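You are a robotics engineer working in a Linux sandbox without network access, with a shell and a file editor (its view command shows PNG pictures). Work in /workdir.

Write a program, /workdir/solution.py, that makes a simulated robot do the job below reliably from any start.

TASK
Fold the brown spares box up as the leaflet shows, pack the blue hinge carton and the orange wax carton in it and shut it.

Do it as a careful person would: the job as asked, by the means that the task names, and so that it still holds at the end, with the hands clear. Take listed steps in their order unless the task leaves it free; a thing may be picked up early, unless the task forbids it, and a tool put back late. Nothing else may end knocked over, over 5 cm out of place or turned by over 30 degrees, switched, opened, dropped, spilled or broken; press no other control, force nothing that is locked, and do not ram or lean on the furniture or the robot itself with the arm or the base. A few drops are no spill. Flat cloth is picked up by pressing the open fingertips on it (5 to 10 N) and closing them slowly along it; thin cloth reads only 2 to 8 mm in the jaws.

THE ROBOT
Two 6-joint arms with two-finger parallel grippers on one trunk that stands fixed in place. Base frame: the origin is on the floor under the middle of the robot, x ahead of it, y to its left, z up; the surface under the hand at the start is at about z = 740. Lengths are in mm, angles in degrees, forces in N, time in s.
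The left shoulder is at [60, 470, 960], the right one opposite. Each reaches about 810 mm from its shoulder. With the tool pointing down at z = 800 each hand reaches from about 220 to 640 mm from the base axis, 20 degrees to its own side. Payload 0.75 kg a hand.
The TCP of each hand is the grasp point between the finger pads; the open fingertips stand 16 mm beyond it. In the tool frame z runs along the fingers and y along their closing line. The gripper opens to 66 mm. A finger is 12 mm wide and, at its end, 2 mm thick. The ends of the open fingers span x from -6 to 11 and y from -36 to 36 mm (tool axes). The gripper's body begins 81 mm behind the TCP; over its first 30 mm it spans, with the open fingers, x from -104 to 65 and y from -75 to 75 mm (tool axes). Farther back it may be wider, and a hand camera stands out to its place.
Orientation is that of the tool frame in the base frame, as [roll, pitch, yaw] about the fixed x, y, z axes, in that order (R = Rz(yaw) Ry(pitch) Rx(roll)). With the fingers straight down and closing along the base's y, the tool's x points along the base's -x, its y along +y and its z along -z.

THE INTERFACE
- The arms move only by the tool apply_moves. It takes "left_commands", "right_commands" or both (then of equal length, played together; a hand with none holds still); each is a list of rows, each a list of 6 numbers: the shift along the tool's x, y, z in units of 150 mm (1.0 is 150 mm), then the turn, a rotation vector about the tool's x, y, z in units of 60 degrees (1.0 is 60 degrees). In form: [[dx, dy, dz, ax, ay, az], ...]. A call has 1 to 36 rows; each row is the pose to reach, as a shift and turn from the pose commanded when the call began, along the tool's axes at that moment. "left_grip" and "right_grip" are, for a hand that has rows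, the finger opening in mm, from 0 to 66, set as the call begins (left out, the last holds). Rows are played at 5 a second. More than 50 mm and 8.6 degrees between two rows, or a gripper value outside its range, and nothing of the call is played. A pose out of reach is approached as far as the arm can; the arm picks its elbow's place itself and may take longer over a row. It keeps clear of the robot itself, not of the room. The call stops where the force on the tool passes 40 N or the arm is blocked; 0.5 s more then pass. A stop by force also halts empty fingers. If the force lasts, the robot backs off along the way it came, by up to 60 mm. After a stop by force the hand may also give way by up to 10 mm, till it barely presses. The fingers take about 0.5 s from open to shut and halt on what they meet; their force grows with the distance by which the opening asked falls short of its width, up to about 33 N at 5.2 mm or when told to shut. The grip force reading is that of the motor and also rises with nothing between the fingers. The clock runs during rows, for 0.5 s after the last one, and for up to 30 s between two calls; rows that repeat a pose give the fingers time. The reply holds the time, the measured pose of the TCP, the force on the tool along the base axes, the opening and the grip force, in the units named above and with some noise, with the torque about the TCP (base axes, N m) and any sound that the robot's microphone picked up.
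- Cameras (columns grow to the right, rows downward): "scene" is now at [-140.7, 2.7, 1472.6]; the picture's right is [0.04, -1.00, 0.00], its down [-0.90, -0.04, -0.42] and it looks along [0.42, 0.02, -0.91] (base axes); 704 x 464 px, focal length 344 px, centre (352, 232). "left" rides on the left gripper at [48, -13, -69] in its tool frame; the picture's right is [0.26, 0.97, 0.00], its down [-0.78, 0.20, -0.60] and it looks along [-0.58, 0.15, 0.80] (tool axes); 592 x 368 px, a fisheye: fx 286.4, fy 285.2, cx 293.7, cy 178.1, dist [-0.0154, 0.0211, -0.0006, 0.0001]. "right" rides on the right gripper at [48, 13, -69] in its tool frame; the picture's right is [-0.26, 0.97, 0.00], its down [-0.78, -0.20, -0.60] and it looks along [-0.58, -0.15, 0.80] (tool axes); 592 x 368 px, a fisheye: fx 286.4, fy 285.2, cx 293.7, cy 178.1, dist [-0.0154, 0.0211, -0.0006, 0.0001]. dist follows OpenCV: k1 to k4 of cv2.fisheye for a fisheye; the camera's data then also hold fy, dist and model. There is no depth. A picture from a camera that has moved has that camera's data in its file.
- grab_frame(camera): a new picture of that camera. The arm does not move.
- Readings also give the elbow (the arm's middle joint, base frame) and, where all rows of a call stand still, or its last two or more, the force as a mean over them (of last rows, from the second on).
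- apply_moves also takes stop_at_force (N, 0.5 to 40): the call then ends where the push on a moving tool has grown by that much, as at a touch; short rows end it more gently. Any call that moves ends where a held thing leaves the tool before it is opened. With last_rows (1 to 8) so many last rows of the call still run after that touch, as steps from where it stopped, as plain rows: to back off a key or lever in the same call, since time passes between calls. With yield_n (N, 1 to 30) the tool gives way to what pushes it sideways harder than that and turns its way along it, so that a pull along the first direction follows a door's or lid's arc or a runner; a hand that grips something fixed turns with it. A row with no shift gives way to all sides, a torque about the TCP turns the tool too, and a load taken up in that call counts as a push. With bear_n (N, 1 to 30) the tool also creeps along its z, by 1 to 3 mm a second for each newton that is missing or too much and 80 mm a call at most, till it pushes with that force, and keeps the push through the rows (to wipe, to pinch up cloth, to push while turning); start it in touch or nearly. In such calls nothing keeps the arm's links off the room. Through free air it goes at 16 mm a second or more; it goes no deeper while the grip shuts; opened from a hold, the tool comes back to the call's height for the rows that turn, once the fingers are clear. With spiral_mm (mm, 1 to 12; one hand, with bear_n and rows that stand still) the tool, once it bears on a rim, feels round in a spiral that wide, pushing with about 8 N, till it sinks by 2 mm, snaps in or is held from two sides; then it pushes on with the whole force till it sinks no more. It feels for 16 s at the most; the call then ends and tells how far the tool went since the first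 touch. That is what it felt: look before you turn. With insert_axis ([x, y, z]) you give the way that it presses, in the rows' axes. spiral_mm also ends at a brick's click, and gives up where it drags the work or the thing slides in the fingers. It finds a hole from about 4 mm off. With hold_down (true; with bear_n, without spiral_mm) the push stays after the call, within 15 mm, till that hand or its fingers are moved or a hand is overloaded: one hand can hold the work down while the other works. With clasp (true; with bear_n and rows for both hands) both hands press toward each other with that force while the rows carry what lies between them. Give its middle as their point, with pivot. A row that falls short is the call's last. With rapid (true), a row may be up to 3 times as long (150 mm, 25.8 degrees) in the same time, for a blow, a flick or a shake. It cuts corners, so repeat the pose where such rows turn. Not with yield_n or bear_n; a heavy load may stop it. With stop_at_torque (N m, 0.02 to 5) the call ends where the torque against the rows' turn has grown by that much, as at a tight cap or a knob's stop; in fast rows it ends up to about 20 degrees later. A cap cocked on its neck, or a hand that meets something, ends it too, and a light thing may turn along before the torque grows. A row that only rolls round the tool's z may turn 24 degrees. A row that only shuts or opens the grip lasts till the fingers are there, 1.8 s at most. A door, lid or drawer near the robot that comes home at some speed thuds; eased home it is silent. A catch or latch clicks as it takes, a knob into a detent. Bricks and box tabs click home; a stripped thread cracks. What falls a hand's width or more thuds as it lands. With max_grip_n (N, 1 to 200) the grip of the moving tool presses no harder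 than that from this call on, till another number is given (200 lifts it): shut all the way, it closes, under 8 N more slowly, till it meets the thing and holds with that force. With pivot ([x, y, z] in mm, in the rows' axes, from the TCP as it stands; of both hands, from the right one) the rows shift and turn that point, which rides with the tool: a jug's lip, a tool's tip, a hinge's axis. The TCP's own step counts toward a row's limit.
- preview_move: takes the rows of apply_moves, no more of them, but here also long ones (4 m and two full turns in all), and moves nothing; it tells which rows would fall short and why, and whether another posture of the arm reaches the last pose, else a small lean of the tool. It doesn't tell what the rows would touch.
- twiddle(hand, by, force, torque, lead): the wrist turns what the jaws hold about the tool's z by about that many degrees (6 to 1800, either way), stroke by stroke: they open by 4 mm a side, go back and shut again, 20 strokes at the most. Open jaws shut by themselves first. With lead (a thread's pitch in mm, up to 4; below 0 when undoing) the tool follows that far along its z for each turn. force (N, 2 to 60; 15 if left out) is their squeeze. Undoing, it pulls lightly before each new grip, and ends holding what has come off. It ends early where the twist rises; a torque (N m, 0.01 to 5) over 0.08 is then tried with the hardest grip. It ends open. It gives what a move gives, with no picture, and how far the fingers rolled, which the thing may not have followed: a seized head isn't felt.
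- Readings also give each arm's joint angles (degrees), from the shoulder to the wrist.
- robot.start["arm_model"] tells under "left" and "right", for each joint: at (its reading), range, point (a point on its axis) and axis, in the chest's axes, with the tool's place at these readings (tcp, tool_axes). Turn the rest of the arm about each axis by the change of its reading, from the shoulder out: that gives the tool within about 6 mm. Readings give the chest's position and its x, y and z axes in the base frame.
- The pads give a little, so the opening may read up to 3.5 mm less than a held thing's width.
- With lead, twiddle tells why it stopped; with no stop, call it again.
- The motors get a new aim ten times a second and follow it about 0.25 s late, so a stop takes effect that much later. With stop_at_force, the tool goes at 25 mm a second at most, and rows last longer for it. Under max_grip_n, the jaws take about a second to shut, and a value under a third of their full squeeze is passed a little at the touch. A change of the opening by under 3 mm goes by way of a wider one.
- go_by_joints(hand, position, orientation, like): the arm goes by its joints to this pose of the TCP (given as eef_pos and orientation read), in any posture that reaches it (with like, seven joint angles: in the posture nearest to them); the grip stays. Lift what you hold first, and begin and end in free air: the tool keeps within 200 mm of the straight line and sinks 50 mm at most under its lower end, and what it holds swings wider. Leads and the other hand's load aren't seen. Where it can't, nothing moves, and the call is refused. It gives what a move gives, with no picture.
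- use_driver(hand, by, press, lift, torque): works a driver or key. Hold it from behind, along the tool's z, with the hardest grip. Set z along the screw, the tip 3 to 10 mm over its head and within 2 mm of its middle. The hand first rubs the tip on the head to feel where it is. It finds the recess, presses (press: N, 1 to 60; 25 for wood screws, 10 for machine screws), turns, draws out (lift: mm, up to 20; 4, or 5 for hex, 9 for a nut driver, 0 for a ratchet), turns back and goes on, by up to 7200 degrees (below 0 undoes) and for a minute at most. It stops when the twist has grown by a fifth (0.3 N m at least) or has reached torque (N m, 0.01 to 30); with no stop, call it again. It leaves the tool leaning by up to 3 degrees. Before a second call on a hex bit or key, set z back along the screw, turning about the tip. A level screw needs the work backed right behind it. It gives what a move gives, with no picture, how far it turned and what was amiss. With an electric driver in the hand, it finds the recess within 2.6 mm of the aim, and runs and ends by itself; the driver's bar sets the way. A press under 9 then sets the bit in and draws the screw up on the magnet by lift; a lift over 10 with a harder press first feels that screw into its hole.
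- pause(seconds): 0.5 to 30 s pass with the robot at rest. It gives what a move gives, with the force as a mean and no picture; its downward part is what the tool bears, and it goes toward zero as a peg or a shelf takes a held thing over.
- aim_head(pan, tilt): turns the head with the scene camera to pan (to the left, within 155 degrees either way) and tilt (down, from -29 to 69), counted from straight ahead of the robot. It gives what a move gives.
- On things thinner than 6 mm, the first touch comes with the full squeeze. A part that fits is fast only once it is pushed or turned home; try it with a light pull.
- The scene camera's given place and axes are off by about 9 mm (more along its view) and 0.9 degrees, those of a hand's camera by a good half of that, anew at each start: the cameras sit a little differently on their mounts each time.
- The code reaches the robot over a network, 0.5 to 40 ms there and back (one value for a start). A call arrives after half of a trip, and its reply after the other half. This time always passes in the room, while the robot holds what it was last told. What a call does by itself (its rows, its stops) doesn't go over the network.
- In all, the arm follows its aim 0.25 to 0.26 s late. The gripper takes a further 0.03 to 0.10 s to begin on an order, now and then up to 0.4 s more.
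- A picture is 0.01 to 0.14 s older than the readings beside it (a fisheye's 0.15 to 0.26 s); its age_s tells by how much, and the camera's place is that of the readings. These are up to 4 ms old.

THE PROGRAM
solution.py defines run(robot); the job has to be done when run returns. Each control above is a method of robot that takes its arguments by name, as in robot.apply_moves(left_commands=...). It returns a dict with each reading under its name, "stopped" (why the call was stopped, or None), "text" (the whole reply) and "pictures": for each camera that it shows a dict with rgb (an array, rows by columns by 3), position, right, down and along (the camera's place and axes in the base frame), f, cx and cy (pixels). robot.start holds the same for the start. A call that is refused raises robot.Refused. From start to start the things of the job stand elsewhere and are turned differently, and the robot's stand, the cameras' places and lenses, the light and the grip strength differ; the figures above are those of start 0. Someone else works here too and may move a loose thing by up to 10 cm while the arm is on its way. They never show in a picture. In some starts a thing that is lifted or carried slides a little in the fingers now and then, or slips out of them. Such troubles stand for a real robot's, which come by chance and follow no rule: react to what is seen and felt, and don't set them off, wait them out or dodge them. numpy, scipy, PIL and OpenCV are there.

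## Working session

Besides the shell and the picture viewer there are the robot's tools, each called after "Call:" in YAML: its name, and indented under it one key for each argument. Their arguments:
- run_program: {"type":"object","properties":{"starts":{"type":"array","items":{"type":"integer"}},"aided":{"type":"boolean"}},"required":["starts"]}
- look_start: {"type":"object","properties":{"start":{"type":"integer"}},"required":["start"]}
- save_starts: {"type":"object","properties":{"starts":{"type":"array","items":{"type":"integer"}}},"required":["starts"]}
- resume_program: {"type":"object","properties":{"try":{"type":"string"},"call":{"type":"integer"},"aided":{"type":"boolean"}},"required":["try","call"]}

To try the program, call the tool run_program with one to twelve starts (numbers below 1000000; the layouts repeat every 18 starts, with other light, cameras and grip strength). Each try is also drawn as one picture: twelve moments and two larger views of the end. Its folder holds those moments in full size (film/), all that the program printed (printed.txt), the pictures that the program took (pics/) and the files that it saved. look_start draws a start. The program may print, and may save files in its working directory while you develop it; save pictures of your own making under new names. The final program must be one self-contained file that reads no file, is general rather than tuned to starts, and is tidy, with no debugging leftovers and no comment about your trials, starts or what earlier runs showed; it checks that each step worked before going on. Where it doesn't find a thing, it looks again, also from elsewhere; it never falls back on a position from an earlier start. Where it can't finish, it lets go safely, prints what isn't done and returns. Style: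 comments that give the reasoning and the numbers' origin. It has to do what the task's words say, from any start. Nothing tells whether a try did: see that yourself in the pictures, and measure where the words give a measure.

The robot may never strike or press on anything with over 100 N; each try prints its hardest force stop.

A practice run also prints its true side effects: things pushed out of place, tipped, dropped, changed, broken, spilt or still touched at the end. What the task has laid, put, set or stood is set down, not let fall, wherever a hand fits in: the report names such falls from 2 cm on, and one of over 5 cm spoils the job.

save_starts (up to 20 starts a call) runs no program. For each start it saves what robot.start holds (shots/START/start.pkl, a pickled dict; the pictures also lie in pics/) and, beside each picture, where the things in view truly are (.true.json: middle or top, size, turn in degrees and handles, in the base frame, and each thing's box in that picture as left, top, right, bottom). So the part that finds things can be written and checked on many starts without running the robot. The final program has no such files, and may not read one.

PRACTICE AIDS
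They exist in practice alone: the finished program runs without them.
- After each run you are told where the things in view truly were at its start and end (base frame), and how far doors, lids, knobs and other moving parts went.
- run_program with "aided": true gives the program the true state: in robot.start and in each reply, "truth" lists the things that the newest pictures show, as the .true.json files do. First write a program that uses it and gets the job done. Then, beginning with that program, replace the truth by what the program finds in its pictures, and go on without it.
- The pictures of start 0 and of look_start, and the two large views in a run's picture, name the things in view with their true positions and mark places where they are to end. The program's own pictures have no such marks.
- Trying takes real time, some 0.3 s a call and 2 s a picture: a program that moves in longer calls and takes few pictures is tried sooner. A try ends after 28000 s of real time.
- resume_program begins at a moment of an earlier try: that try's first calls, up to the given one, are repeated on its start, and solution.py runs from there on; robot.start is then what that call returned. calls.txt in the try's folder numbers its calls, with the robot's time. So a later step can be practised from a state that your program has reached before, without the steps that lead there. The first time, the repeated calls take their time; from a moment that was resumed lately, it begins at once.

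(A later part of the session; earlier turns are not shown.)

Call:
run_program:
  starts: [70,71,72,73,75,76,77,78,79,80,81,82]

```text
start 70: the program ran to its end; ended at 1109 s after 594 calls; force stops 3, the hardest at 40 N; side effects: none; picture: runs/106_start70/film.png
truly, at the start (base frame, mm): brown spares box middle [320.0, -149.0, 741.0], turned -121.0 degrees; blue hinge carton middle [265.0, 294.0, 749.0], turned -10.0 degrees; brown spares box inside top [324.0, -151.0, 743.0], turned -121.0 degrees; orange wax carton middle [408.0, -461.0, 749.0], turned -1.0 degrees; brown spares box right back ear middle [333.0, -314.0, 741.0], turned to 0.0 degrees (shut 90.0, open 0.0); brown spares box right lid wing middle [425.0, -354.0, 741.0], turned to 0.0 degrees (shut 90.0, open 0.0); brown spares box left front ear middle [308.0, 16.0, 741.0], turned to -0.0 degrees (shut 90.0, open 0.0); brown spares box right wall top middle [229.0, -298.0, 741.0], turned to 0.0 degrees (shut 90.0, open 0.0); brown spares box right outer wall middle [247.0, -269.0, 741.0], turned to 0.0 degrees (shut 90.0, open 0.0); brown spares box right inner wall middle [211.0, -328.0, 741.0], turned to 0.0 degrees (shut 90.0, open 0.0); brown spares box back wall middle [404.0, -200.0, 741.0], turned to -0.0 degrees (shut 90.0, open 0.0); brown spares box left outer wall middle [393.0, -29.0, 741.0], turned to 0.0 degrees (shut 90.0, open 0.0); brown spares box lid middle [486.0, -250.0, 741.0], turned to -0.0 degrees (shut 90.0, open 0.0); brown spares box left wall top middle [411.0, 0.0, 741.0], turned to 0.0 degrees (shut 90.0, open 0.0); brown spares box left inner wall middle [429.0, 30.0, 741.0], turned to 0.0 degrees (shut 90.0, open 0.0); brown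 spares box front wall middle [237.0, -98.0, 741.0], turned to 0.0 degrees (shut 90.0, open 0.0)
truly, at the end (base frame, mm): brown spares box left wall top middle [380.0, 106.0, 804.0], turned to 91.4 degrees (shut 90.0, open 0.0); brown spares box right wall top middle [378.0, -104.0, 804.0], turned to 92.2 degrees (shut 90.0, open 0.0); brown spares box left outer wall middle [380.0, 110.0, 773.0], turned to 89.6 degrees (shut 90.0, open 0.0); brown spares box right outer wall middle [378.0, -107.0, 773.0], turned to 89.6 degrees (shut 90.0, open 0.0); brown spares box left lid wing middle [379.0, 99.0, 779.0], turned to 89.0 degrees (shut 90.0, open 0.0); brown spares box left inner wall middle [380.0, 103.0, 773.0], turned to 88.0 degrees (shut 90.0, open 0.0); brown spares box right lid wing middle [378.0, -96.0, 779.0], turned to 90.4 degrees (shut 90.0, open 0.0); brown spares box right inner wall middle [378.0, -100.0, 773.0], turned to 87.1 degrees (shut 90.0, open 0.0); brown spares box lid middle [379.0, 1.0, 802.0], turned to 90.9 degrees (shut 90.0, open 0.0); brown spares box tuck flap middle [315.0, 2.0, 772.0], turned to 88.6 degrees (shut 90.0, open 0.0); brown spares box front wall middle [310.0, 2.0, 773.0], turned to 85.8 degrees (shut 90.0, open 0.0); brown spares box back wall middle [445.0, 1.0, 773.0], turned to 91.2 degrees (shut 90.0, open 0.0); spares box leaflet middle [786.0, -256.0, 873.0], turned -111.0 degrees
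truly, parts that move: brown spares box right back ear turns from 90 (shut) to 0 (open) degrees: 0 at the start, -77.6 to 146.7 on the way, 89.6 at the end; brown spares box right lid wing turns from 90 (shut) to 0 (open) degrees: 0 at the start, -17.3 to 165.1 on the way, 90.4 at the end; brown spares box left front ear turns from 90 (shut) to 0 (open) degrees: -0 at the start, -13 to 150.9 on the way, 89.6 at the end; brown spares box right wall top turns from 90 (shut) to 0 (open) degrees: 0 at the start, -0.6 to 98.2 on the way, 92.2 at the end; brown spares box right outer wall turns from 90 (shut) to 0 (open) degrees: 0 at the start, -2.1 to 90.4 on the way, 89.6 at the end; brown spares box right inner wall turns from 90 (shut) to 0 (open) degrees: 0 at the start, 0 to 109.7 on the way, 87.1 at the end; brown spares box back wall turns from 90 (shut) to 0 (open) degrees: -0 at the start, -0.1 to 162 on the way, 91.2 at the end; brown spares box left outer wall turns from 90 (shut) to 0 (open) degrees: 0 at the start, -0.1 to 90.4 on the way, 89.6 at the end
Trying to fold up the front wall: the front fold stands at only 59 degrees
Trying to fold up the front wall: the front fold stands at only 62 degrees
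The box is folded up, packed and shut.

start 71: the program ran to its end; ended at 1077 s after 585 calls; force stops 1, the hardest at 49 N; side effects: none; picture: runs/106_start71/film.png
truly, at the start (base frame, mm): brown spares box middle [322.0, -34.0, 741.0], turned -116.0 degrees; blue hinge carton middle [385.0, 331.0, 749.0], turned -161.0 degrees; brown spares box inside top [326.0, -36.0, 743.0], turned -116.0 degrees; orange wax carton middle [401.0, -324.0, 749.0], turned -158.0 degrees; brown spares box left outer wall middle [383.0, 92.0, 741.0], turned to 0.0 degrees (shut 90.0, open 0.0); brown spares box left front ear middle [294.0, 130.0, 741.0], turned to -0.0 degrees (shut 90.0, open 0.0); brown spares box left wall top middle [399.0, 124.0, 741.0], turned to 0.0 degrees (shut 90.0, open 0.0); brown spares box left inner wall middle [414.0, 154.0, 741.0], turned to 0.0 degrees (shut 90.0, open 0.0); brown spares box right back ear middle [351.0, -197.0, 741.0], turned to 0.0 degrees (shut 90.0, open 0.0); brown spares box right outer wall middle [261.0, -160.0, 741.0], turned to 0.0 degrees (shut 90.0, open 0.0); brown spares box right wall top middle [246.0, -191.0, 741.0], turned to 0.0 degrees (shut 90.0, open 0.0); brown spares box front wall middle [234.0, 9.0, 741.0], turned to 0.0 degrees (shut 90.0, open 0.0); brown spares box left back ear middle [468.0, 45.0, 741.0], turned to 0.0 degrees (shut 90.0, open 0.0); brown spares box right inner wall middle [231.0, -222.0, 741.0], turned to 0.0 degrees (shut 90.0, open 0.0); brown spares box back wall middle [411.0, -77.0, 741.0], turned to -0.0 degrees (shut 90.0, open 0.0); brown spares box right lid wing middle [446.0, -228.0, 741.0], turned to 0.0 degrees (shut 90.0, open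 0.0)
truly, at the end (base frame, mm): brown spares box left wall top middle [373.0, 110.0, 804.0], turned to 92.1 degrees (shut 90.0, open 0.0); brown spares box right wall top middle [375.0, -101.0, 804.0], turned to 91.7 degrees (shut 90.0, open 0.0); brown spares box left outer wall middle [373.0, 113.0, 773.0], turned to 89.6 degrees (shut 90.0, open 0.0); brown spares box right outer wall middle [375.0, -104.0, 773.0], turned to 89.6 degrees (shut 90.0, open 0.0); brown spares box left lid wing middle [373.0, 102.0, 779.0], turned to 89.0 degrees (shut 90.0, open 0.0); brown spares box left inner wall middle [373.0, 106.0, 773.0], turned to 87.2 degrees (shut 90.0, open 0.0); brown spares box right lid wing middle [374.0, -93.0, 779.0], turned to 89.0 degrees (shut 90.0, open 0.0); brown spares box right inner wall middle [375.0, -97.0, 773.0], turned to 87.7 degrees (shut 90.0, open 0.0); brown spares box lid middle [374.0, 5.0, 802.0], turned to 90.8 degrees (shut 90.0, open 0.0); brown spares box front wall middle [307.0, 4.0, 773.0], turned to 89.1 degrees (shut 90.0, open 0.0); spares box leaflet middle [749.0, -130.0, 873.0], turned -106.0 degrees
truly, parts that move: brown spares box left outer wall turns from 90 (shut) to 0 (open) degrees: 0 at the start, -0.6 to 90.4 on the way, 89.6 at the end; brown spares box left front ear turns from 90 (shut) to 0 (open) degrees: -0 at the start, -62 to 148.8 on the way, 89.6 at the end; brown spares box left wall top turns from 90 (shut) to 0 (open) degrees: 0 at the start, -0.8 to 99.2 on the way, 92.1 at the end; brown spares box left inner wall turns from 90 (shut) to 0 (open) degrees: 0 at the start, 0 to 108.9 on the way, 87.2 at the end; brown spares box right back ear turns from 90 (shut) to 0 (open) degrees: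 0 at the start, -77.3 to 146.7 on the way, 89.6 at the end; brown spares box right outer wall turns from 90 (shut) to 0 (open) degrees: 0 at the start, -0.1 to 90.4 on the way, 89.6 at the end; brown spares box right wall top turns from 90 (shut) to 0 (open) degrees: 0 at the start, -0.9 to 98.9 on the way, 91.7 at the end; brown spares box front wall turns from 90 (shut) to 0 (open) degrees: 0 at the start, -1.1 to 156 on the way, 89.1 at the end
Trying to pack the blue hinge carton: stopped in row 6 (left hand): the force on the tool passed its limit at 49 N (the readings are from after the stop); the commanded pose is now the measured one
Trying to pack the orange wax carton: the orange wax carton does not lie well in the box
The box is folded up, packed and shut.

start 72: the program ran to its end; ended at 1015 s after 515 calls; force stops 0; side effects: none; picture: runs/106_start72/film.png
truly, at the start (base frame, mm): brown spares box middle [314.0, 32.0, 741.0], turned -121.0 degrees; blue hinge carton middle [344.0, 340.0, 749.0], turned -114.0 degrees; brown spares box inside top [318.0, 30.0, 743.0], turned -121.0 degrees; orange wax carton middle [314.0, -330.0, 749.0], turned 132.0 degrees; brown spares box left front ear middle [300.0, 197.0, 741.0], turned to -0.0 degrees (shut 90.0, open 0.0); brown spares box right outer wall middle [242.0, -88.0, 741.0], turned to 0.0 degrees (shut 90.0, open 0.0); brown spares box right back ear middle [328.0, -134.0, 741.0], turned to 0.0 degrees (shut 90.0, open 0.0); brown spares box right wall top middle [224.0, -118.0, 741.0], turned to 0.0 degrees (shut 90.0, open 0.0); brown spares box left outer wall middle [386.0, 152.0, 741.0], turned to 0.0 degrees (shut 90.0, open 0.0); brown spares box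 right inner wall middle [207.0, -148.0, 741.0], turned to 0.0 degrees (shut 90.0, open 0.0); brown spares box left wall top middle [404.0, 182.0, 741.0], turned to 0.0 degrees (shut 90.0, open 0.0); brown spares box front wall middle [230.0, 82.0, 741.0], turned to 0.0 degrees (shut 90.0, open 0.0); brown spares box left inner wall middle [422.0, 211.0, 741.0], turned to 0.0 degrees (shut 90.0, open 0.0); brown spares box right front ear middle [162.0, -34.0, 741.0], turned to -0.0 degrees (shut 90.0, open 0.0); brown spares box back wall middle [398.0, -19.0, 741.0], turned to -0.0 degrees (shut 90.0, open 0.0); brown spares box right lid wing middle [420.0, -173.0, 741.0], turned to 0.0 degrees (shut 90.0, open 0.0)
truly, at the end (base frame, mm): brown spares box left wall top middle [377.0, 114.0, 804.0], turned to 90.8 degrees (shut 90.0, open 0.0); brown spares box right wall top middle [381.0, -96.0, 804.0], turned to 91.8 degrees (shut 90.0, open 0.0); brown spares box left outer wall middle [377.0, 117.0, 773.0], turned to 89.6 degrees (shut 90.0, open 0.0); brown spares box right outer wall middle [381.0, -100.0, 773.0], turned to 89.6 degrees (shut 90.0, open 0.0); brown spares box left lid wing middle [376.0, 106.0, 779.0], turned to 89.7 degrees (shut 90.0, open 0.0); brown spares box left inner wall middle [377.0, 110.0, 773.0], turned to 88.5 degrees (shut 90.0, open 0.0); brown spares box right lid wing middle [380.0, -89.0, 779.0], turned to 89.1 degrees (shut 90.0, open 0.0); brown spares box right inner wall middle [381.0, -93.0, 773.0], turned to 87.5 degrees (shut 90.0, open 0.0); brown spares box lid middle [379.0, 9.0, 802.0], turned to 90.8 degrees (shut 90.0, open 0.0); brown spares box front wall middle [312.0, 7.0, 773.0], turned to 89.1 degrees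 (shut 90.0, open 0.0)
truly, parts that move: brown spares box left front ear turns from 90 (shut) to 0 (open) degrees: -0 at the start, -66.1 to 149.4 on the way, 89.6 at the end; brown spares box right outer wall turns from 90 (shut) to 0 (open) degrees: 0 at the start, -2 to 90.4 on the way, 89.6 at the end; brown spares box right back ear turns from 90 (shut) to 0 (open) degrees: 0 at the start, -76.8 to 144.3 on the way, 89.6 at the end; brown spares box right wall top turns from 90 (shut) to 0 (open) degrees: 0 at the start, -0.8 to 98.8 on the way, 91.8 at the end; brown spares box left outer wall turns from 90 (shut) to 0 (open) degrees: 0 at the start, -0.2 to 90.4 on the way, 89.6 at the end; brown spares box right inner wall turns from 90 (shut) to 0 (open) degrees: 0 at the start, 0 to 109.3 on the way, 87.5 at the end; brown spares box left wall top turns from 90 (shut) to 0 (open) degrees: 0 at the start, -1.1 to 92 on the way, 90.8 at the end; brown spares box front wall turns from 90 (shut) to 0 (open) degrees: 0 at the start, -0.7 to 157.3 on the way, 89.1 at the end
The box is folded up, packed and shut.

start 73: the program ran to its end; ended at 1131 s after 611 calls; force stops 0; side effects: none; picture: runs/106_start73/film.png
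truly, at the start (base frame, mm): brown spares box middle [342.0, 55.0, 741.0], turned -52.0 degrees; blue hinge carton middle [361.0, 361.0, 749.0], turned -173.0 degrees; brown spares box inside top [345.0, 58.0, 743.0], turned -52.0 degrees; orange wax carton middle [458.0, -244.0, 749.0], turned -54.0 degrees; brown spares box front wall middle [265.0, -5.0, 741.0], turned to 0.0 degrees (shut 90.0, open 0.0); brown spares box right front ear middle [348.0, -111.0, 741.0], turned to -0.0 degrees (shut 90.0, open 0.0); brown spares box right outer wall middle [428.0, -55.0, 741.0], turned to 0.0 degrees (shut 90.0, open 0.0); brown spares box right wall top middle [449.0, -83.0, 741.0], turned to 0.0 degrees (shut 90.0, open 0.0); brown spares box left back ear middle [335.0, 221.0, 741.0], turned to 0.0 degrees (shut 90.0, open 0.0); brown spares box left front ear middle [182.0, 102.0, 741.0], turned to -0.0 degrees (shut 90.0, open 0.0); brown spares box back wall middle [419.0, 115.0, 741.0], turned to -0.0 degrees (shut 90.0, open 0.0); brown spares box right inner wall middle [470.0, -110.0, 741.0], turned to 0.0 degrees (shut 90.0, open 0.0); brown spares box left lid wing middle [422.0, 271.0, 741.0], turned to 0.0 degrees (shut 90.0, open 0.0); brown spares box left outer wall middle [256.0, 165.0, 741.0], turned to 0.0 degrees (shut 90.0, open 0.0); brown spares box lid middle [495.0, 175.0, 741.0], turned to -0.0 degrees (shut 90.0, open 0.0); brown spares box left wall top middle [234.0, 193.0, 741.0], turned to 0.0 degrees (shut 90.0, open 0.0)
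truly, at the end (base frame, mm): brown spares box left wall top middle [379.0, 108.0, 805.0], turned to 89.4 degrees (shut 90.0, open 0.0); brown spares box right wall top middle [383.0, -103.0, 805.0], turned to 90.0 degrees (shut 90.0, open 0.0); brown spares box left outer wall middle [379.0, 111.0, 773.0], turned to 89.6 degrees (shut 90.0, open 0.0); brown spares box right outer wall middle [383.0, -106.0, 773.0], turned to 89.6 degrees (shut 90.0, open 0.0); brown spares box left lid wing middle [379.0, 100.0, 779.0], turned to 89.1 degrees (shut 90.0, open 0.0); brown spares box left inner wall middle [379.0, 104.0, 774.0], turned to 90.0 degrees (shut 90.0, open 0.0); brown spares box right inner wall middle [383.0, -99.0, 773.0], turned to 89.3 degrees (shut 90.0, open 0.0); brown spares box lid middle [381.0, 3.0, 802.0], turned to 90.9 degrees (shut 90.0, open 0.0); brown spares box front wall middle [314.0, 1.0, 773.0], turned to 89.2 degrees (shut 90.0, open 0.0)
truly, parts that move: brown spares box front wall turns from 90 (shut) to 0 (open) degrees: 0 at the start, -0.4 to 154.8 on the way, 89.2 at the end; brown spares box right front ear turns from 90 (shut) to 0 (open) degrees: -0 at the start, -58 to 146.8 on the way, 89.6 at the end; brown spares box right outer wall turns from 90 (shut) to 0 (open) degrees: 0 at the start, -1.6 to 90.4 on the way, 89.6 at the end; brown spares box right wall top turns from 90 (shut) to 0 (open) degrees: 0 at the start, -0.6 to 92.1 on the way, 90 at the end; brown spares box left back ear turns from 90 (shut) to 0 (open) degrees: 0 at the start, -76.8 to 144.5 on the way, 89.6 at the end; brown spares box left front ear turns from 90 (shut) to 0 (open) degrees: -0 at the start, -58 to 147.3 on the way, 89.6 at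 the end; brown spares box back wall turns from 90 (shut) to 0 (open) degrees: -0 at the start, -0 to 161.7 on the way, 91.2 at the end; brown spares box right inner wall turns from 90 (shut) to 0 (open) degrees: 0 at the start, 0 to 110.7 on the way, 89.3 at the end
Trying to move the cartons aside: the blue hinge carton is not in the jaws
Trying to pack the orange wax carton: stopped in row 21 (right hand): the held thing left the tool; the commanded pose is now the measured one
The box is folded up, packed and shut.

start 75: the program ran to its end; ended at 1027 s after 555 calls; force stops 0; side effects: none; picture: runs/106_start75/film.png
truly, at the start (base frame, mm): brown spares box middle [304.0, 30.0, 741.0], turned -93.0 degrees; blue hinge carton middle [433.0, 365.0, 749.0], turned 136.0 degrees; brown spares box inside top [308.0, 30.0, 743.0], turned -93.0 degrees; orange wax carton middle [458.0, -264.0, 749.0], turned 51.0 degrees; brown spares box right outer wall middle [296.0, -110.0, 741.0], turned to 0.0 degrees (shut 90.0, open 0.0); brown spares box left wall top middle [314.0, 205.0, 741.0], turned to 0.0 degrees (shut 90.0, open 0.0); brown spares box left inner wall middle [316.0, 239.0, 741.0], turned to 0.0 degrees (shut 90.0, open 0.0); brown spares box left outer wall middle [312.0, 170.0, 741.0], turned to 0.0 degrees (shut 90.0, open 0.0); brown spares box right wall top middle [294.0, -144.0, 741.0], turned to 0.0 degrees (shut 90.0, open 0.0); brown spares box right front ear middle [199.0, -99.0, 741.0], turned to -0.0 degrees (shut 90.0, open 0.0); brown spares box left back ear middle [408.0, 159.0, 741.0], turned to 0.0 degrees (shut 90.0, open 0.0); brown spares box right inner wall middle [292.0, -179.0, 741.0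], turned to 0.0 degrees (shut 90.0, open 0.0); brown spares box right back ear middle [392.0, -110.0, 741.0], turned to 0.0 degrees (shut 90.0, open 0.0); brown spares box front wall middle [206.0, 36.0, 741.0], turned to 0.0 degrees (shut 90.0, open 0.0); brown spares box left front ear middle [215.0, 170.0, 741.0], turned to -0.0 degrees (shut 90.0, open 0.0); brown spares box back wall middle [402.0, 24.0, 741.0], turned to -0.0 degrees (shut 90.0, open 0.0)
truly, at the end (base frame, mm): brown spares box left wall top middle [380.0, 112.0, 804.0], turned to 94.0 degrees (shut 90.0, open 0.0); brown spares box right wall top middle [381.0, -99.0, 804.0], turned to 91.7 degrees (shut 90.0, open 0.0); brown spares box left outer wall middle [380.0, 115.0, 773.0], turned to 89.6 degrees (shut 90.0, open 0.0); brown spares box right outer wall middle [381.0, -102.0, 773.0], turned to 89.6 degrees (shut 90.0, open 0.0); brown spares box left lid wing middle [379.0, 104.0, 779.0], turned to 89.0 degrees (shut 90.0, open 0.0); brown spares box left inner wall middle [380.0, 108.0, 773.0], turned to 85.4 degrees (shut 90.0, open 0.0); brown spares box right inner wall middle [381.0, -95.0, 773.0], turned to 87.7 degrees (shut 90.0, open 0.0); brown spares box right lid wing middle [380.0, -90.0, 779.0], turned to 90.6 degrees (shut 90.0, open 0.0); brown spares box lid middle [380.0, 6.0, 802.0], turned to 90.8 degrees (shut 90.0, open 0.0); brown spares box front wall middle [313.0, 6.0, 773.0], turned to 89.1 degrees (shut 90.0, open 0.0)
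truly, parts that move: brown spares box right outer wall turns from 90 (shut) to 0 (open) degrees: 0 at the start, -2.7 to 90.4 on the way, 89.6 at the end; brown spares box left wall top turns from 90 (shut) to 0 (open) degrees: 0 at the start, -0.8 to 99.2 on the way, 94 at the end; brown spares box left inner wall turns from 90 (shut) to 0 (open) degrees: 0 at the start, 0 to 109.8 on the way, 85.4 at the end; brown spares box left outer wall turns from 90 (shut) to 0 (open) degrees: 0 at the start, -0.2 to 90.4 on the way, 89.6 at the end; brown spares box right wall top turns from 90 (shut) to 0 (open) degrees: 0 at the start, -0.9 to 98.7 on the way, 91.7 at the end; brown spares box right front ear turns from 90 (shut) to 0 (open) degrees: -0 at the start, -65.9 to 147.7 on the way, 89.6 at the end; brown spares box left back ear turns from 90 (shut) to 0 (open) degrees: 0 at the start, -78.4 to 145.9 on the way, 89.6 at the end; brown spares box right inner wall turns from 90 (shut) to 0 (open) degrees: 0 at the start, 0 to 109.9 on the way, 87.7 at the end
Trying to pack the orange wax carton: the orange wax carton is not in the jaws
The box is folded up, packed and shut.

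start 76: the program ran to its end; ended at 1001 s after 518 calls; force stops 0; side effects: none; picture: runs/106_start76/film.png
truly, at the start (base frame, mm): brown spares box middle [323.0, -35.0, 741.0], turned -83.0 degrees; blue hinge carton middle [309.0, 369.0, 749.0], turned -119.0 degrees; brown spares box inside top [327.0, -35.0, 743.0], turned -83.0 degrees; orange wax carton middle [487.0, -360.0, 749.0], turned 146.0 degrees; brown spares box left wall top middle [303.0, 138.0, 741.0], turned to 0.0 degrees (shut 90.0, open 0.0); brown spares box left outer wall middle [307.0, 104.0, 741.0], turned to 0.0 degrees (shut 90.0, open 0.0); brown spares box left inner wall middle [299.0, 173.0, 741.0], turned to 0.0 degrees (shut 90.0, open 0.0); brown spares box left back ear middle [403.0, 110.0, 741.0], turned to 0.0 degrees (shut 90.0, open 0.0); brown spares box left front ear middle [211.0, 87.0, 741.0], turned to -0.0 degrees (shut 90.0, open 0.0); brown spares box right wall top middle [343.0, -209.0, 741.0], turned to 0.0 degrees (shut 90.0, open 0.0); brown spares box left lid wing middle [504.0, 107.0, 741.0], turned to 0.0 degrees (shut 90.0, open 0.0); brown spares box right inner wall middle [347.0, -243.0, 741.0], turned to 0.0 degrees (shut 90.0, open 0.0); brown spares box right outer wall middle [339.0, -174.0, 741.0], turned to 0.0 degrees (shut 90.0, open 0.0); brown spares box back wall middle [421.0, -24.0, 741.0], turned to -0.0 degrees (shut 90.0, open 0.0); brown spares box right back ear middle [435.0, -158.0, 741.0], turned to 0.0 degrees (shut 90.0, open 0.0); brown spares box right front ear middle [243.0, -180.0, 741.0], turned to -0.0 degrees (shut 90.0, open 0.0)
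truly, at the end (base frame, mm): brown spares box left wall top middle [383.0, 103.0, 805.0], turned to 90.1 degrees (shut 90.0, open 0.0); brown spares box right wall top middle [383.0, -107.0, 804.0], turned to 92.0 degrees (shut 90.0, open 0.0); brown spares box left outer wall middle [383.0, 107.0, 773.0], turned to 89.6 degrees (shut 90.0, open 0.0); brown spares box left lid wing middle [383.0, 95.0, 779.0], turned to 89.1 degrees (shut 90.0, open 0.0); brown spares box left inner wall middle [383.0, 99.0, 773.0], turned to 89.2 degrees (shut 90.0, open 0.0); brown spares box right outer wall middle [383.0, -110.0, 773.0], turned to 89.6 degrees (shut 90.0, open 0.0); brown spares box right lid wing middle [382.0, -99.0, 779.0], turned to 90.1 degrees (shut 90.0, open 0.0); brown spares box right inner wall middle [383.0, -103.0, 773.0], turned to 87.3 degrees (shut 90.0, open 0.0); brown spares box lid middle [383.0, -2.0, 802.0], turned to 90.9 degrees (shut 90.0, open 0.0); brown spares box front wall middle [316.0, -2.0, 773.0], turned to 89.1 degrees (shut 90.0, open 0.0); spares box leaflet middle [763.0, -160.0, 873.0], turned -105.0 degrees
truly, parts that move: brown spares box left wall top turns from 90 (shut) to 0 (open) degrees: 0 at the start, -0.8 to 90.4 on the way, 90.1 at the end; brown spares box left outer wall turns from 90 (shut) to 0 (open) degrees: 0 at the start, -3.7 to 90.4 on the way, 89.6 at the end; brown spares box left inner wall turns from 90 (shut) to 0 (open) degrees: 0 at the start, 0 to 109.9 on the way, 89.2 at the end; brown spares box left back ear turns from 90 (shut) to 0 (open) degrees: 0 at the start, -64.6 to 144.4 on the way, 89.6 at the end; brown spares box left front ear turns from 90 (shut) to 0 (open) degrees: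 -0 at the start, -64.6 to 149.6 on the way, 89.6 at the end; brown spares box right wall top turns from 90 (shut) to 0 (open) degrees: 0 at the start, -0.5 to 93.8 on the way, 92 at the end; brown spares box left lid wing turns from 90 (shut) to 0 (open) degrees: 0 at the start, 0 to 166.1 on the way, 89.1 at the end; brown spares box right inner wall turns from 90 (shut) to 0 (open) degrees: 0 at the start, 0 to 109.8 on the way, 87.3 at the end
The box is folded up, packed and shut.

start 77: the program ran to its end; ended at 1068 s after 563 calls; force stops 0; side effects: none; picture: runs/106_start77/film.png
truly, at the start (base frame, mm): brown spares box middle [327.0, 47.0, 741.0], turned -65.0 degrees; blue hinge carton middle [432.0, 392.0, 749.0], turned -19.0 degrees; brown spares box inside top [331.0, 49.0, 743.0], turned -65.0 degrees; orange wax carton middle [424.0, -275.0, 749.0], turned 124.0 degrees; brown spares box left lid wing middle [453.0, 240.0, 741.0], turned to 0.0 degrees (shut 90.0, open 0.0); brown spares box left back ear middle [357.0, 210.0, 741.0], turned to 0.0 degrees (shut 90.0, open 0.0); brown spares box lid middle [503.0, 130.0, 741.0], turned to -0.0 degrees (shut 90.0, open 0.0); brown spares box tuck flap middle [587.0, 170.0, 741.0], turned to -0.0 degrees (shut 90.0, open 0.0); brown spares box left wall top middle [253.0, 205.0, 741.0], turned to 0.0 degrees (shut 90.0, open 0.0); brown spares box left inner wall middle [238.0, 236.0, 741.0], turned to 0.0 degrees (shut 90.0, open 0.0); brown spares box back wall middle [416.0, 89.0, 741.0], turned to -0.0 degrees (shut 90.0, open 0.0); brown spares box left outer wall middle [267.0, 173.0, 741.0], turned to 0.0 degrees (shut 90.0, open 0.0); brown spares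 box right front ear middle [298.0, -116.0, 741.0], turned to -0.0 degrees (shut 90.0, open 0.0); brown spares box front wall middle [239.0, 5.0, 741.0], turned to 0.0 degrees (shut 90.0, open 0.0); brown spares box right outer wall middle [387.0, -80.0, 741.0], turned to 0.0 degrees (shut 90.0, open 0.0); brown spares box right wall top middle [402.0, -111.0, 741.0], turned to 0.0 degrees (shut 90.0, open 0.0)
truly, at the end (base frame, mm): brown spares box left wall top middle [374.0, 108.0, 804.0], turned to 91.3 degrees (shut 90.0, open 0.0); brown spares box right wall top middle [378.0, -102.0, 804.0], turned to 92.1 degrees (shut 90.0, open 0.0); brown spares box left outer wall middle [374.0, 111.0, 773.0], turned to 89.6 degrees (shut 90.0, open 0.0); brown spares box left inner wall middle [374.0, 104.0, 773.0], turned to 88.1 degrees (shut 90.0, open 0.0); brown spares box right outer wall middle [378.0, -106.0, 773.0], turned to 89.6 degrees (shut 90.0, open 0.0); brown spares box left lid wing middle [374.0, 99.0, 779.0], turned to 92.3 degrees (shut 90.0, open 0.0); brown spares box right lid wing middle [377.0, -95.0, 779.0], turned to 89.1 degrees (shut 90.0, open 0.0); brown spares box right inner wall middle [378.0, -99.0, 773.0], turned to 87.3 degrees (shut 90.0, open 0.0); brown spares box lid middle [376.0, 3.0, 802.0], turned to 90.9 degrees (shut 90.0, open 0.0); brown spares box front wall middle [309.0, 2.0, 773.0], turned to 89.1 degrees (shut 90.0, open 0.0)
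truly, parts that move: brown spares box left lid wing turns from 90 (shut) to 0 (open) degrees: 0 at the start, 0 to 166.4 on the way, 92.3 at the end; brown spares box left back ear turns from 90 (shut) to 0 (open) degrees: 0 at the start, -76.5 to 143.9 on the way, 89.6 at the end; brown spares box lid turns from 90 (shut) to 0 (open) degrees: -0 at the start, -14.7 to 90.9 on the way, 90.9 at the end; brown spares box tuck flap turns from 90 (shut) to 0 (open) degrees: -0 at the start, -0 to 117.2 on the way, 88.7 at the end; brown spares box left wall top turns from 90 (shut) to 0 (open) degrees: 0 at the start, -1 to 91.6 on the way, 91.3 at the end; brown spares box left inner wall turns from 90 (shut) to 0 (open) degrees: 0 at the start, 0 to 109.9 on the way, 88.1 at the end; brown spares box back wall turns from 90 (shut) to 0 (open) degrees: -0 at the start, -0.5 to 161.7 on the way, 91.2 at the end; brown spares box left outer wall turns from 90 (shut) to 0 (open) degrees: 0 at the start, -0.2 to 90.4 on the way, 89.6 at the end
Trying to move the cartons aside: stopped in row 10 (left hand): the held thing left the tool; the commanded pose is now the measured one
The box is folded up, packed and shut.

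start 78: the program ran to its end; ended at 277 s after 198 calls; force stops 0; side effects: spares box left front ear is still touched; spares box left back ear is still touched; spares box left dust is still touched; picture: runs/106_start78/film.png
truly, at the start (base frame, mm): brown spares box middle [348.0, 142.0, 741.0], turned -58.0 degrees; blue hinge carton middle [399.0, 430.0, 749.0], turned 151.0 degrees; brown spares box inside top [351.0, 144.0, 743.0], turned -58.0 degrees; orange wax carton middle [399.0, -250.0, 749.0], turned 51.0 degrees; brown spares box right front ear middle [338.0, -24.0, 741.0], turned to -0.0 degrees (shut 90.0, open 0.0); brown spares box left back ear middle [358.0, 308.0, 741.0], turned to 0.0 degrees (shut 90.0, open 0.0); brown spares box front wall middle [265.0, 90.0, 741.0], turned to 0.0 degrees (shut 90.0, open 0.0); brown spares box left lid wing middle [449.0, 349.0, 741.0], turned to 0.0 degrees (shut 90.0, open 0.0); brown spares box right outer wall middle [423.0, 24.0, 741.0], turned to 0.0 degrees (shut 90.0, open 0.0); brown spares box right wall top middle [442.0, -6.0, 741.0], turned to 0.0 degrees (shut 90.0, open 0.0); brown spares box right inner wall middle [460.0, -35.0, 741.0], turned to 0.0 degrees (shut 90.0, open 0.0); brown spares box left inner wall middle [236.0, 319.0, 741.0], turned to 0.0 degrees (shut 90.0, open 0.0); brown spares box left wall top middle [255.0, 290.0, 741.0], turned to 0.0 degrees (shut 90.0, open 0.0); brown spares box left outer wall middle [273.0, 260.0, 741.0], turned to 0.0 degrees (shut 90.0, open 0.0); brown spares box back wall middle [431.0, 194.0, 741.0], turned to -0.0 degrees (shut 90.0, open 0.0); brown spares box lid middle [512.0, 246.0, 741.0],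 turned to -0.0 degrees (shut 90.0, open 0.0)
truly, at the end (base frame, mm): brown spares box middle [340.0, 145.0, 867.0], turned -61.0 degrees; blue hinge carton middle [325.0, 437.0, 749.0], turned 89.0 degrees; brown spares box inside top [342.0, 146.0, 870.0], turned -61.0 degrees; orange wax carton middle [287.0, -291.0, 749.0], turned 90.0 degrees; brown spares box left back ear middle [349.0, 296.0, 935.0], turned to 11.7 degrees (shut 90.0, open 0.0); brown spares box left lid wing middle [440.0, 325.0, 967.0], turned to -10.6 degrees (shut 90.0, open 0.0); brown spares box left outer wall middle [273.0, 267.0, 882.0], turned to -1.6 degrees (shut 90.0, open 0.0); brown spares box left wall top middle [256.0, 298.0, 885.0], turned to 0.3 degrees (shut 90.0, open 0.0); brown spares box left inner wall middle [240.0, 328.0, 888.0], turned to 0.1 degrees (shut 90.0, open 0.0); brown spares box back wall middle [417.0, 181.0, 915.0], turned to -2.8 degrees (shut 90.0, open 0.0); brown spares box lid middle [495.0, 219.0, 957.0], turned to -2.6 degrees (shut 90.0, open 0.0); brown spares box left front ear middle [200.0, 227.0, 831.0], turned to -2.7 degrees (shut 90.0, open 0.0); brown spares box tuck flap middle [571.0, 256.0, 996.0], turned to -0.0 degrees (shut 90.0, open 0.0); brown spares box front wall middle [263.0, 109.0, 817.0], turned to -1.5 degrees (shut 90.0, open 0.0); brown spares box right back ear middle [480.0, 63.0, 899.0], turned to 0.6 degrees (shut 90.0, open 0.0); brown spares box right lid wing middle [554.0, 115.0, 944.0], turned to 0.4 degrees (shut 90.0, open 0.0)
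truly, parts that move: brown spares box right front ear turns from 90 (shut) to 0 (open) degrees: -0 at the start, -0 to -0 on the way, -0 at the end; brown spares box left back ear turns from 90 (shut) to 0 (open) degrees: 0 at the start, 0 to 32.9 on the way, 11.7 at the end; brown spares box front wall turns from 90 (shut) to 0 (open) degrees: 0 at the start, -1.5 to 0 on the way, -1.5 at the end; brown spares box left lid wing turns from 90 (shut) to 0 (open) degrees: 0 at the start, -10.6 to 0.2 on the way, -10.6 at the end; brown spares box right outer wall turns from 90 (shut) to 0 (open) degrees: 0 at the start, 0 to 0 on the way, 0 at the end; brown spares box right wall top turns from 90 (shut) to 0 (open) degrees: 0 at the start, 0 to 0.1 on the way, 0.1 at the end; brown spares box right inner wall turns from 90 (shut) to 0 (open) degrees: 0 at the start, 0 to 0.1 on the way, 0.1 at the end; brown spares box left inner wall turns from 90 (shut) to 0 (open) degrees: 0 at the start, 0 to 0.1 on the way, 0.1 at the end
Trying to bring the blank within reach: the box is not to be seen
Trying to bring the blank within reach: the box is not to be seen
Trying to bring the blank within reach: the box is not to be seen
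Trying to bring the blank within reach: the box is not to be seen
Trying to bring the blank within reach: the box is not to be seen
Not done: bring the blank within reach; start the back wall; move the cartons aside; start the front wall; fold up the front wall; fold up the back wall; fold in the left ears; fold in the right ears; raise the right wall; lock the right wall; raise the left wall; lock the left wall; pack the blue hinge carton; pack the orange wax carton; fold the tuck flap; fold the right wing; fold the left wing; shut the lid

start 79: the program ran to its end; ended at 1013 s after 537 calls; force stops 0; side effects: none; picture: runs/106_start79/film.png
truly, at the start (base frame, mm): brown spares box middle [357.0, 13.0, 741.0], turned -123.0 degrees; blue hinge carton middle [319.0, 422.0, 749.0], turned 35.0 degrees; brown spares box inside top [361.0, 11.0, 743.0], turned -123.0 degrees; orange wax carton middle [579.0, -344.0, 749.0], turned -177.0 degrees; brown spares box left front ear middle [350.0, 179.0, 741.0], turned to -0.0 degrees (shut 90.0, open 0.0); brown spares box left outer wall middle [434.0, 130.0, 741.0], turned to 0.0 degrees (shut 90.0, open 0.0); brown spares box left wall top middle [453.0, 159.0, 741.0], turned to 0.0 degrees (shut 90.0, open 0.0); brown spares box left inner wall middle [472.0, 188.0, 741.0], turned to 0.0 degrees (shut 90.0, open 0.0); brown spares box front wall middle [276.0, 66.0, 741.0], turned to 0.0 degrees (shut 90.0, open 0.0); brown spares box left back ear middle [512.0, 73.0, 741.0], turned to 0.0 degrees (shut 90.0, open 0.0); brown spares box right outer wall middle [281.0, -104.0, 741.0], turned to 0.0 degrees (shut 90.0, open 0.0); brown spares box right back ear middle [364.0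, -153.0, 741.0], turned to 0.0 degrees (shut 90.0, open 0.0); brown spares box right wall top middle [262.0, -133.0, 741.0], turned to 0.0 degrees (shut 90.0, open 0.0); brown spares box right inner wall middle [243.0, -162.0, 741.0], turned to 0.0 degrees (shut 90.0, open 0.0); brown spares box back wall middle [439.0, -41.0, 741.0], turned to -0.0 degrees (shut 90.0, open 0.0); brown spares box right front ear middle [203.0, -47.0, 741.0], turned to -0.0 degrees (shut 90.0, open 0.0)
truly, at the end (base frame, mm): brown spares box left wall top middle [372.0, 104.0, 804.0], turned to 91.7 degrees (shut 90.0, open 0.0); brown spares box right wall top middle [372.0, -106.0, 804.0], turned to 91.7 degrees (shut 90.0, open 0.0); brown spares box left outer wall middle [372.0, 108.0, 773.0], turned to 89.6 degrees (shut 90.0, open 0.0); brown spares box right outer wall middle [372.0, -109.0, 773.0], turned to 89.6 degrees (shut 90.0, open 0.0); brown spares box left lid wing middle [371.0, 97.0, 779.0], turned to 89.1 degrees (shut 90.0, open 0.0); brown spares box left inner wall middle [372.0, 101.0, 773.0], turned to 87.6 degrees (shut 90.0, open 0.0); brown spares box right lid wing middle [372.0, -98.0, 779.0], turned to 89.0 degrees (shut 90.0, open 0.0); brown spares box right inner wall middle [372.0, -102.0, 773.0], turned to 87.7 degrees (shut 90.0, open 0.0); brown spares box lid middle [372.0, -1.0, 802.0], turned to 90.8 degrees (shut 90.0, open 0.0); brown spares box front wall middle [305.0, -1.0, 773.0], turned to 89.1 degrees (shut 90.0, open 0.0)
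truly, parts that move: brown spares box left front ear turns from 90 (shut) to 0 (open) degrees: -0 at the start, -60.9 to 147.6 on the way, 89.6 at the end; brown spares box left outer wall turns from 90 (shut) to 0 (open) degrees: 0 at the start, -0.1 to 90.4 on the way, 89.6 at the end; brown spares box left wall top turns from 90 (shut) to 0 (open) degrees: 0 at the start, -0.8 to 98.9 on the way, 91.7 at the end; brown spares box left inner wall turns from 90 (shut) to 0 (open) degrees: 0 at the start, 0 to 109.3 on the way, 87.6 at the end; brown spares box front wall turns from 90 (shut) to 0 (open) degrees: 0 at the start, -0.6 to 155.7 on the way, 89.1 at the end; brown spares box left back ear turns from 90 (shut) to 0 (open) degrees: 0 at the start, -76.8 to 145.6 on the way, 89.6 at the end; brown spares box right outer wall turns from 90 (shut) to 0 (open) degrees: 0 at the start, -2.1 to 90.4 on the way, 89.6 at the end; brown spares box right back ear turns from 90 (shut) to 0 (open) degrees: 0 at the start, -76.8 to 147 on the way, 89.6 at the end
Trying to move the cartons aside: stopped in row 9 (right hand): the held thing left the tool; the commanded pose is now the measured one
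The box is folded up, packed and shut.

start 80: the program ran to its end; ended at 1011 s after 517 calls; force stops 0; side effects: none; picture: runs/106_start80/film.png
truly, at the start (base frame, mm): brown spares box middle [266.0, -7.0, 741.0], turned -99.0 degrees; blue hinge carton middle [310.0, 402.0, 749.0], turned 28.0 degrees; brown spares box inside top [270.0, -7.0, 743.0], turned -99.0 degrees; orange wax carton middle [461.0, -260.0, 749.0], turned -80.0 degrees; brown spares box left back ear middle [382.0, 112.0, 741.0], turned to 0.0 degrees (shut 90.0, open 0.0); brown spares box left inner wall middle [298.0, 200.0, 741.0], turned to 0.0 degrees (shut 90.0, open 0.0); brown spares box left wall top middle [293.0, 166.0, 741.0], turned to 0.0 degrees (shut 90.0, open 0.0); brown spares box left outer wall middle [288.0, 132.0, 741.0], turned to 0.0 degrees (shut 90.0, open 0.0); brown spares box left lid wing middle [478.0, 83.0, 741.0], turned to 0.0 degrees (shut 90.0, open 0.0); brown spares box right back ear middle [341.0, -155.0, 741.0], turned to 0.0 degrees (shut 90.0, open 0.0); brown spares box right outer wall middle [245.0, -145.0, 741.0], turned to 0.0 degrees (shut 90.0, open 0.0); brown spares box left front ear middle [191.0, 141.0, 741.0], turned to -0.0 degrees (shut 90.0, open 0.0); brown spares box back wall middle [363.0, -22.0, 741.0], turned to -0.0 degrees (shut 90.0, open 0.0); brown spares box right wall top middle [239.0, -179.0, 741.0], turned to 0.0 degrees (shut 90.0, open 0.0); brown spares box right lid wing middle [442.0, -156.0, 741.0], turned to 0.0 degrees (shut 90.0, open 0.0); brown spares box right inner wall middle [234.0, -213.0, 741.0], turned to 0.0 degrees (shut 90.0, open 0.0)
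truly, at the end (base frame, mm): brown spares box left wall top middle [370.0, 111.0, 804.0], turned to 94.0 degrees (shut 90.0, open 0.0); brown spares box right wall top middle [370.0, -100.0, 804.0], turned to 92.3 degrees (shut 90.0, open 0.0); brown spares box left outer wall middle [370.0, 114.0, 773.0], turned to 89.6 degrees (shut 90.0, open 0.0); brown spares box right outer wall middle [370.0, -103.0, 773.0], turned to 89.6 degrees (shut 90.0, open 0.0); brown spares box left lid wing middle [370.0, 103.0, 779.0], turned to 89.0 degrees (shut 90.0, open 0.0); brown spares box left inner wall middle [370.0, 107.0, 773.0], turned to 85.4 degrees (shut 90.0, open 0.0); brown spares box right lid wing middle [369.0, -92.0, 779.0], turned to 89.0 degrees (shut 90.0, open 0.0); brown spares box right inner wall middle [370.0, -96.0, 773.0], turned to 87.1 degrees (shut 90.0, open 0.0); brown spares box lid middle [370.0, 6.0, 802.0], turned to 90.8 degrees (shut 90.0, open 0.0); brown spares box front wall middle [303.0, 6.0, 773.0], turned to 89.1 degrees (shut 90.0, open 0.0)
truly, parts that move: brown spares box left back ear turns from 90 (shut) to 0 (open) degrees: 0 at the start, -76.9 to 147.1 on the way, 89.6 at the end; brown spares box left inner wall turns from 90 (shut) to 0 (open) degrees: 0 at the start, 0 to 109.7 on the way, 85.4 at the end; brown spares box left wall top turns from 90 (shut) to 0 (open) degrees: 0 at the start, -1 to 99 on the way, 94 at the end; brown spares box left outer wall turns from 90 (shut) to 0 (open) degrees: 0 at the start, -0.1 to 90.4 on the way, 89.6 at the end; brown spares box left lid wing turns from 90 (shut) to 0 (open) degrees: 0 at the start, 0 to 166.1 on the way, 89 at the end; brown spares box right back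 ear turns from 90 (shut) to 0 (open) degrees: 0 at the start, -76.9 to 145.3 on the way, 89.6 at the end; brown spares box right outer wall turns from 90 (shut) to 0 (open) degrees: 0 at the start, -2.1 to 90.4 on the way, 89.6 at the end; brown spares box left front ear turns from 90 (shut) to 0 (open) degrees: -0 at the start, -60.8 to 147.7 on the way, 89.6 at the end
The box is folded up, packed and shut.

start 81: the program ran to its end; ended at 1127 s after 626 calls; force stops 1, the hardest at 40 N; side effects: none; picture: runs/106_start81/film.png
truly, at the start (base frame, mm): brown spares box middle [317.0, 32.0, 741.0], turned -120.0 degrees; blue hinge carton middle [416.0, 393.0, 749.0], turned 44.0 degrees; brown spares box inside top [321.0, 30.0, 743.0], turned -120.0 degrees; orange wax carton middle [350.0, -379.0, 749.0], turned 29.0 degrees; brown spares box right back ear middle [333.0, -134.0, 741.0], turned to 0.0 degrees (shut 90.0, open 0.0); brown spares box right outer wall middle [247.0, -89.0, 741.0], turned to 0.0 degrees (shut 90.0, open 0.0); brown spares box right wall top middle [230.0, -120.0, 741.0], turned to 0.0 degrees (shut 90.0, open 0.0); brown spares box right lid wing middle [426.0, -171.0, 741.0], turned to 0.0 degrees (shut 90.0, open 0.0); brown spares box back wall middle [402.0, -18.0, 741.0], turned to -0.0 degrees (shut 90.0, open 0.0); brown spares box right inner wall middle [212.0, -149.0, 741.0], turned to 0.0 degrees (shut 90.0, open 0.0); brown spares box lid middle [486.0, -66.0, 741.0], turned to -0.0 degrees (shut 90.0, open 0.0); brown spares box left front ear middle [301.0, 197.0, 741.0], turned to -0.0 degrees (shut 90.0, open 0.0); brown spares box left outer wall middle [388.0, 153.0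, 741.0], turned to 0.0 degrees (shut 90.0, open 0.0); brown spares box right front ear middle [166.0, -36.0, 741.0], turned to -0.0 degrees (shut 90.0, open 0.0); brown spares box left wall top middle [405.0, 183.0, 741.0], turned to 0.0 degrees (shut 90.0, open 0.0); brown spares box front wall middle [233.0, 81.0, 741.0], turned to 0.0 degrees (shut 90.0, open 0.0)
truly, at the end (base frame, mm): brown spares box left wall top middle [374.0, 108.0, 805.0], turned to 90.1 degrees (shut 90.0, open 0.0); brown spares box right wall top middle [370.0, -102.0, 804.0], turned to 90.9 degrees (shut 90.0, open 0.0); brown spares box left outer wall middle [374.0, 111.0, 773.0], turned to 89.6 degrees (shut 90.0, open 0.0); brown spares box right outer wall middle [369.0, -106.0, 773.0], turned to 89.6 degrees (shut 90.0, open 0.0); brown spares box left lid wing middle [373.0, 100.0, 779.0], turned to 89.1 degrees (shut 90.0, open 0.0); brown spares box left inner wall middle [374.0, 104.0, 773.0], turned to 89.3 degrees (shut 90.0, open 0.0); brown spares box right lid wing middle [369.0, -94.0, 779.0], turned to 89.8 degrees (shut 90.0, open 0.0); brown spares box right inner wall middle [370.0, -98.0, 773.0], turned to 88.4 degrees (shut 90.0, open 0.0); brown spares box lid middle [372.0, 3.0, 802.0], turned to 90.8 degrees (shut 90.0, open 0.0); brown spares box front wall middle [305.0, 4.0, 773.0], turned to 89.1 degrees (shut 90.0, open 0.0)
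truly, parts that move: brown spares box right back ear turns from 90 (shut) to 0 (open) degrees: 0 at the start, -76.4 to 145.2 on the way, 89.6 at the end; brown spares box right outer wall turns from 90 (shut) to 0 (open) degrees: 0 at the start, -3.6 to 90.4 on the way, 89.6 at the end; brown spares box right wall top turns from 90 (shut) to 0 (open) degrees: 0 at the start, -0.9 to 98.6 on the way, 90.9 at the end; brown spares box right lid wing turns from 90 (shut) to 0 (open) degrees: 0 at the start, -16.4 to 159.8 on the way, 89.8 at the end; brown spares box back wall turns from 90 (shut) to 0 (open) degrees: -0 at the start, -0.6 to 161.6 on the way, 91.2 at the end; brown spares box right inner wall turns from 90 (shut) to 0 (open) degrees: 0 at the start, 0 to 111.1 on the way, 88.4 at the end; brown spares box lid turns from 90 (shut) to 0 (open) degrees: -0 at the start, -14.7 to 90.8 on the way, 90.8 at the end; brown spares box left front ear turns from 90 (shut) to 0 (open) degrees: -0 at the start, -63.5 to 148.8 on the way, 89.6 at the end
Trying to pack the blue hinge carton: the blue hinge carton does not lie well in the box
Trying to pack the blue hinge carton: stopped in row 5 (left hand): the force on the tool passed its limit at 40 N (the readings are from after the stop); the commanded pose is now the measured one
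The box is folded up, packed and shut.

start 82: the program ran to its end; ended at 994 s after 514 calls; force stops 0; side effects: none; picture: runs/106_start82/film.png
truly, at the start (base frame, mm): brown spares box middle [300.0, 29.0, 741.0], turned -96.0 degrees; blue hinge carton middle [343.0, 354.0, 749.0], turned 82.0 degrees; brown spares box inside top [304.0, 28.0, 743.0], turned -96.0 degrees; orange wax carton middle [306.0, -318.0, 749.0], turned 164.0 degrees; brown spares box left wall top middle [319.0, 203.0, 741.0], turned to 0.0 degrees (shut 90.0, open 0.0); brown spares box left inner wall middle [323.0, 237.0, 741.0], turned to 0.0 degrees (shut 90.0, open 0.0); brown spares box left outer wall middle [315.0, 168.0, 741.0], turned to 0.0 degrees (shut 90.0, open 0.0); brown spares box right back ear middle [381.0, -116.0, 741.0], turned to 0.0 degrees (shut 90.0, open 0.0); brown spares box left back ear middle [411.0, 152.0, 741.0], turned to 0.0 degrees (shut 90.0, open 0.0); brown spares box right outer wall middle [284.0, -110.0, 741.0], turned to 0.0 degrees (shut 90.0, open 0.0); brown spares box right wall top middle [281.0, -145.0, 741.0], turned to 0.0 degrees (shut 90.0, open 0.0); brown spares box right inner wall middle [277.0, -179.0, 741.0], turned to 0.0 degrees (shut 90.0, open 0.0); brown spares box left front ear middle [218.0, 173.0, 741.0], turned to -0.0 degrees (shut 90.0, open 0.0); brown spares box back wall middle [397.0, 18.0, 741.0], turned to -0.0 degrees (shut 90.0, open 0.0); brown spares box right front ear middle [189.0, -95.0, 741.0], turned to -0.0 degrees (shut 90.0, open 0.0); brown spares box right lid wing middle [481.0, -113.0, 741.0], turned to 0.0 degrees (shut 90.0, open 0.0)
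truly, at the end (base frame, mm): brown spares box right wall top middle [371.0, -104.0, 804.0], turned to 92.1 degrees (shut 90.0, open 0.0); brown spares box left wall top middle [375.0, 106.0, 804.0], turned to 93.9 degrees (shut 90.0, open 0.0); brown spares box right outer wall middle [371.0, -108.0, 773.0], turned to 89.6 degrees (shut 90.0, open 0.0); brown spares box left outer wall middle [375.0, 109.0, 773.0], turned to 89.6 degrees (shut 90.0, open 0.0); brown spares box right lid wing middle [371.0, -97.0, 779.0], turned to 89.0 degrees (shut 90.0, open 0.0); brown spares box left lid wing middle [375.0, 98.0, 779.0], turned to 89.8 degrees (shut 90.0, open 0.0); brown spares box right inner wall middle [371.0, -101.0, 773.0], turned to 87.2 degrees (shut 90.0, open 0.0); brown spares box left inner wall middle [375.0, 102.0, 773.0], turned to 85.4 degrees (shut 90.0, open 0.0); brown spares box lid middle [373.0, 1.0, 802.0], turned to 90.9 degrees (shut 90.0, open 0.0); brown spares box front wall middle [306.0, 2.0, 773.0], turned to 89.1 degrees (shut 90.0, open 0.0)
truly, parts that move: brown spares box left wall top turns from 90 (shut) to 0 (open) degrees: 0 at the start, -0.8 to 99 on the way, 93.9 at the end; brown spares box left inner wall turns from 90 (shut) to 0 (open) degrees: 0 at the start, 0 to 109.1 on the way, 85.4 at the end; brown spares box left outer wall turns from 90 (shut) to 0 (open) degrees: 0 at the start, -2.9 to 90.4 on the way, 89.6 at the end; brown spares box right back ear turns from 90 (shut) to 0 (open) degrees: 0 at the start, -70.7 to 143.8 on the way, 89.6 at the end; brown spares box left back ear turns from 90 (shut) to 0 (open) degrees: 0 at the start, -70.7 to 146.1 on the way, 89.6 at the end; brown spares box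 right outer wall turns from 90 (shut) to 0 (open) degrees: 0 at the start, -2.8 to 90.4 on the way, 89.6 at the end; brown spares box right wall top turns from 90 (shut) to 0 (open) degrees: 0 at the start, -0.8 to 98.1 on the way, 92.1 at the end; brown spares box right inner wall turns from 90 (shut) to 0 (open) degrees: 0 at the start, 0 to 109 on the way, 87.2 at the end
The box is folded up, packed and shut.
```

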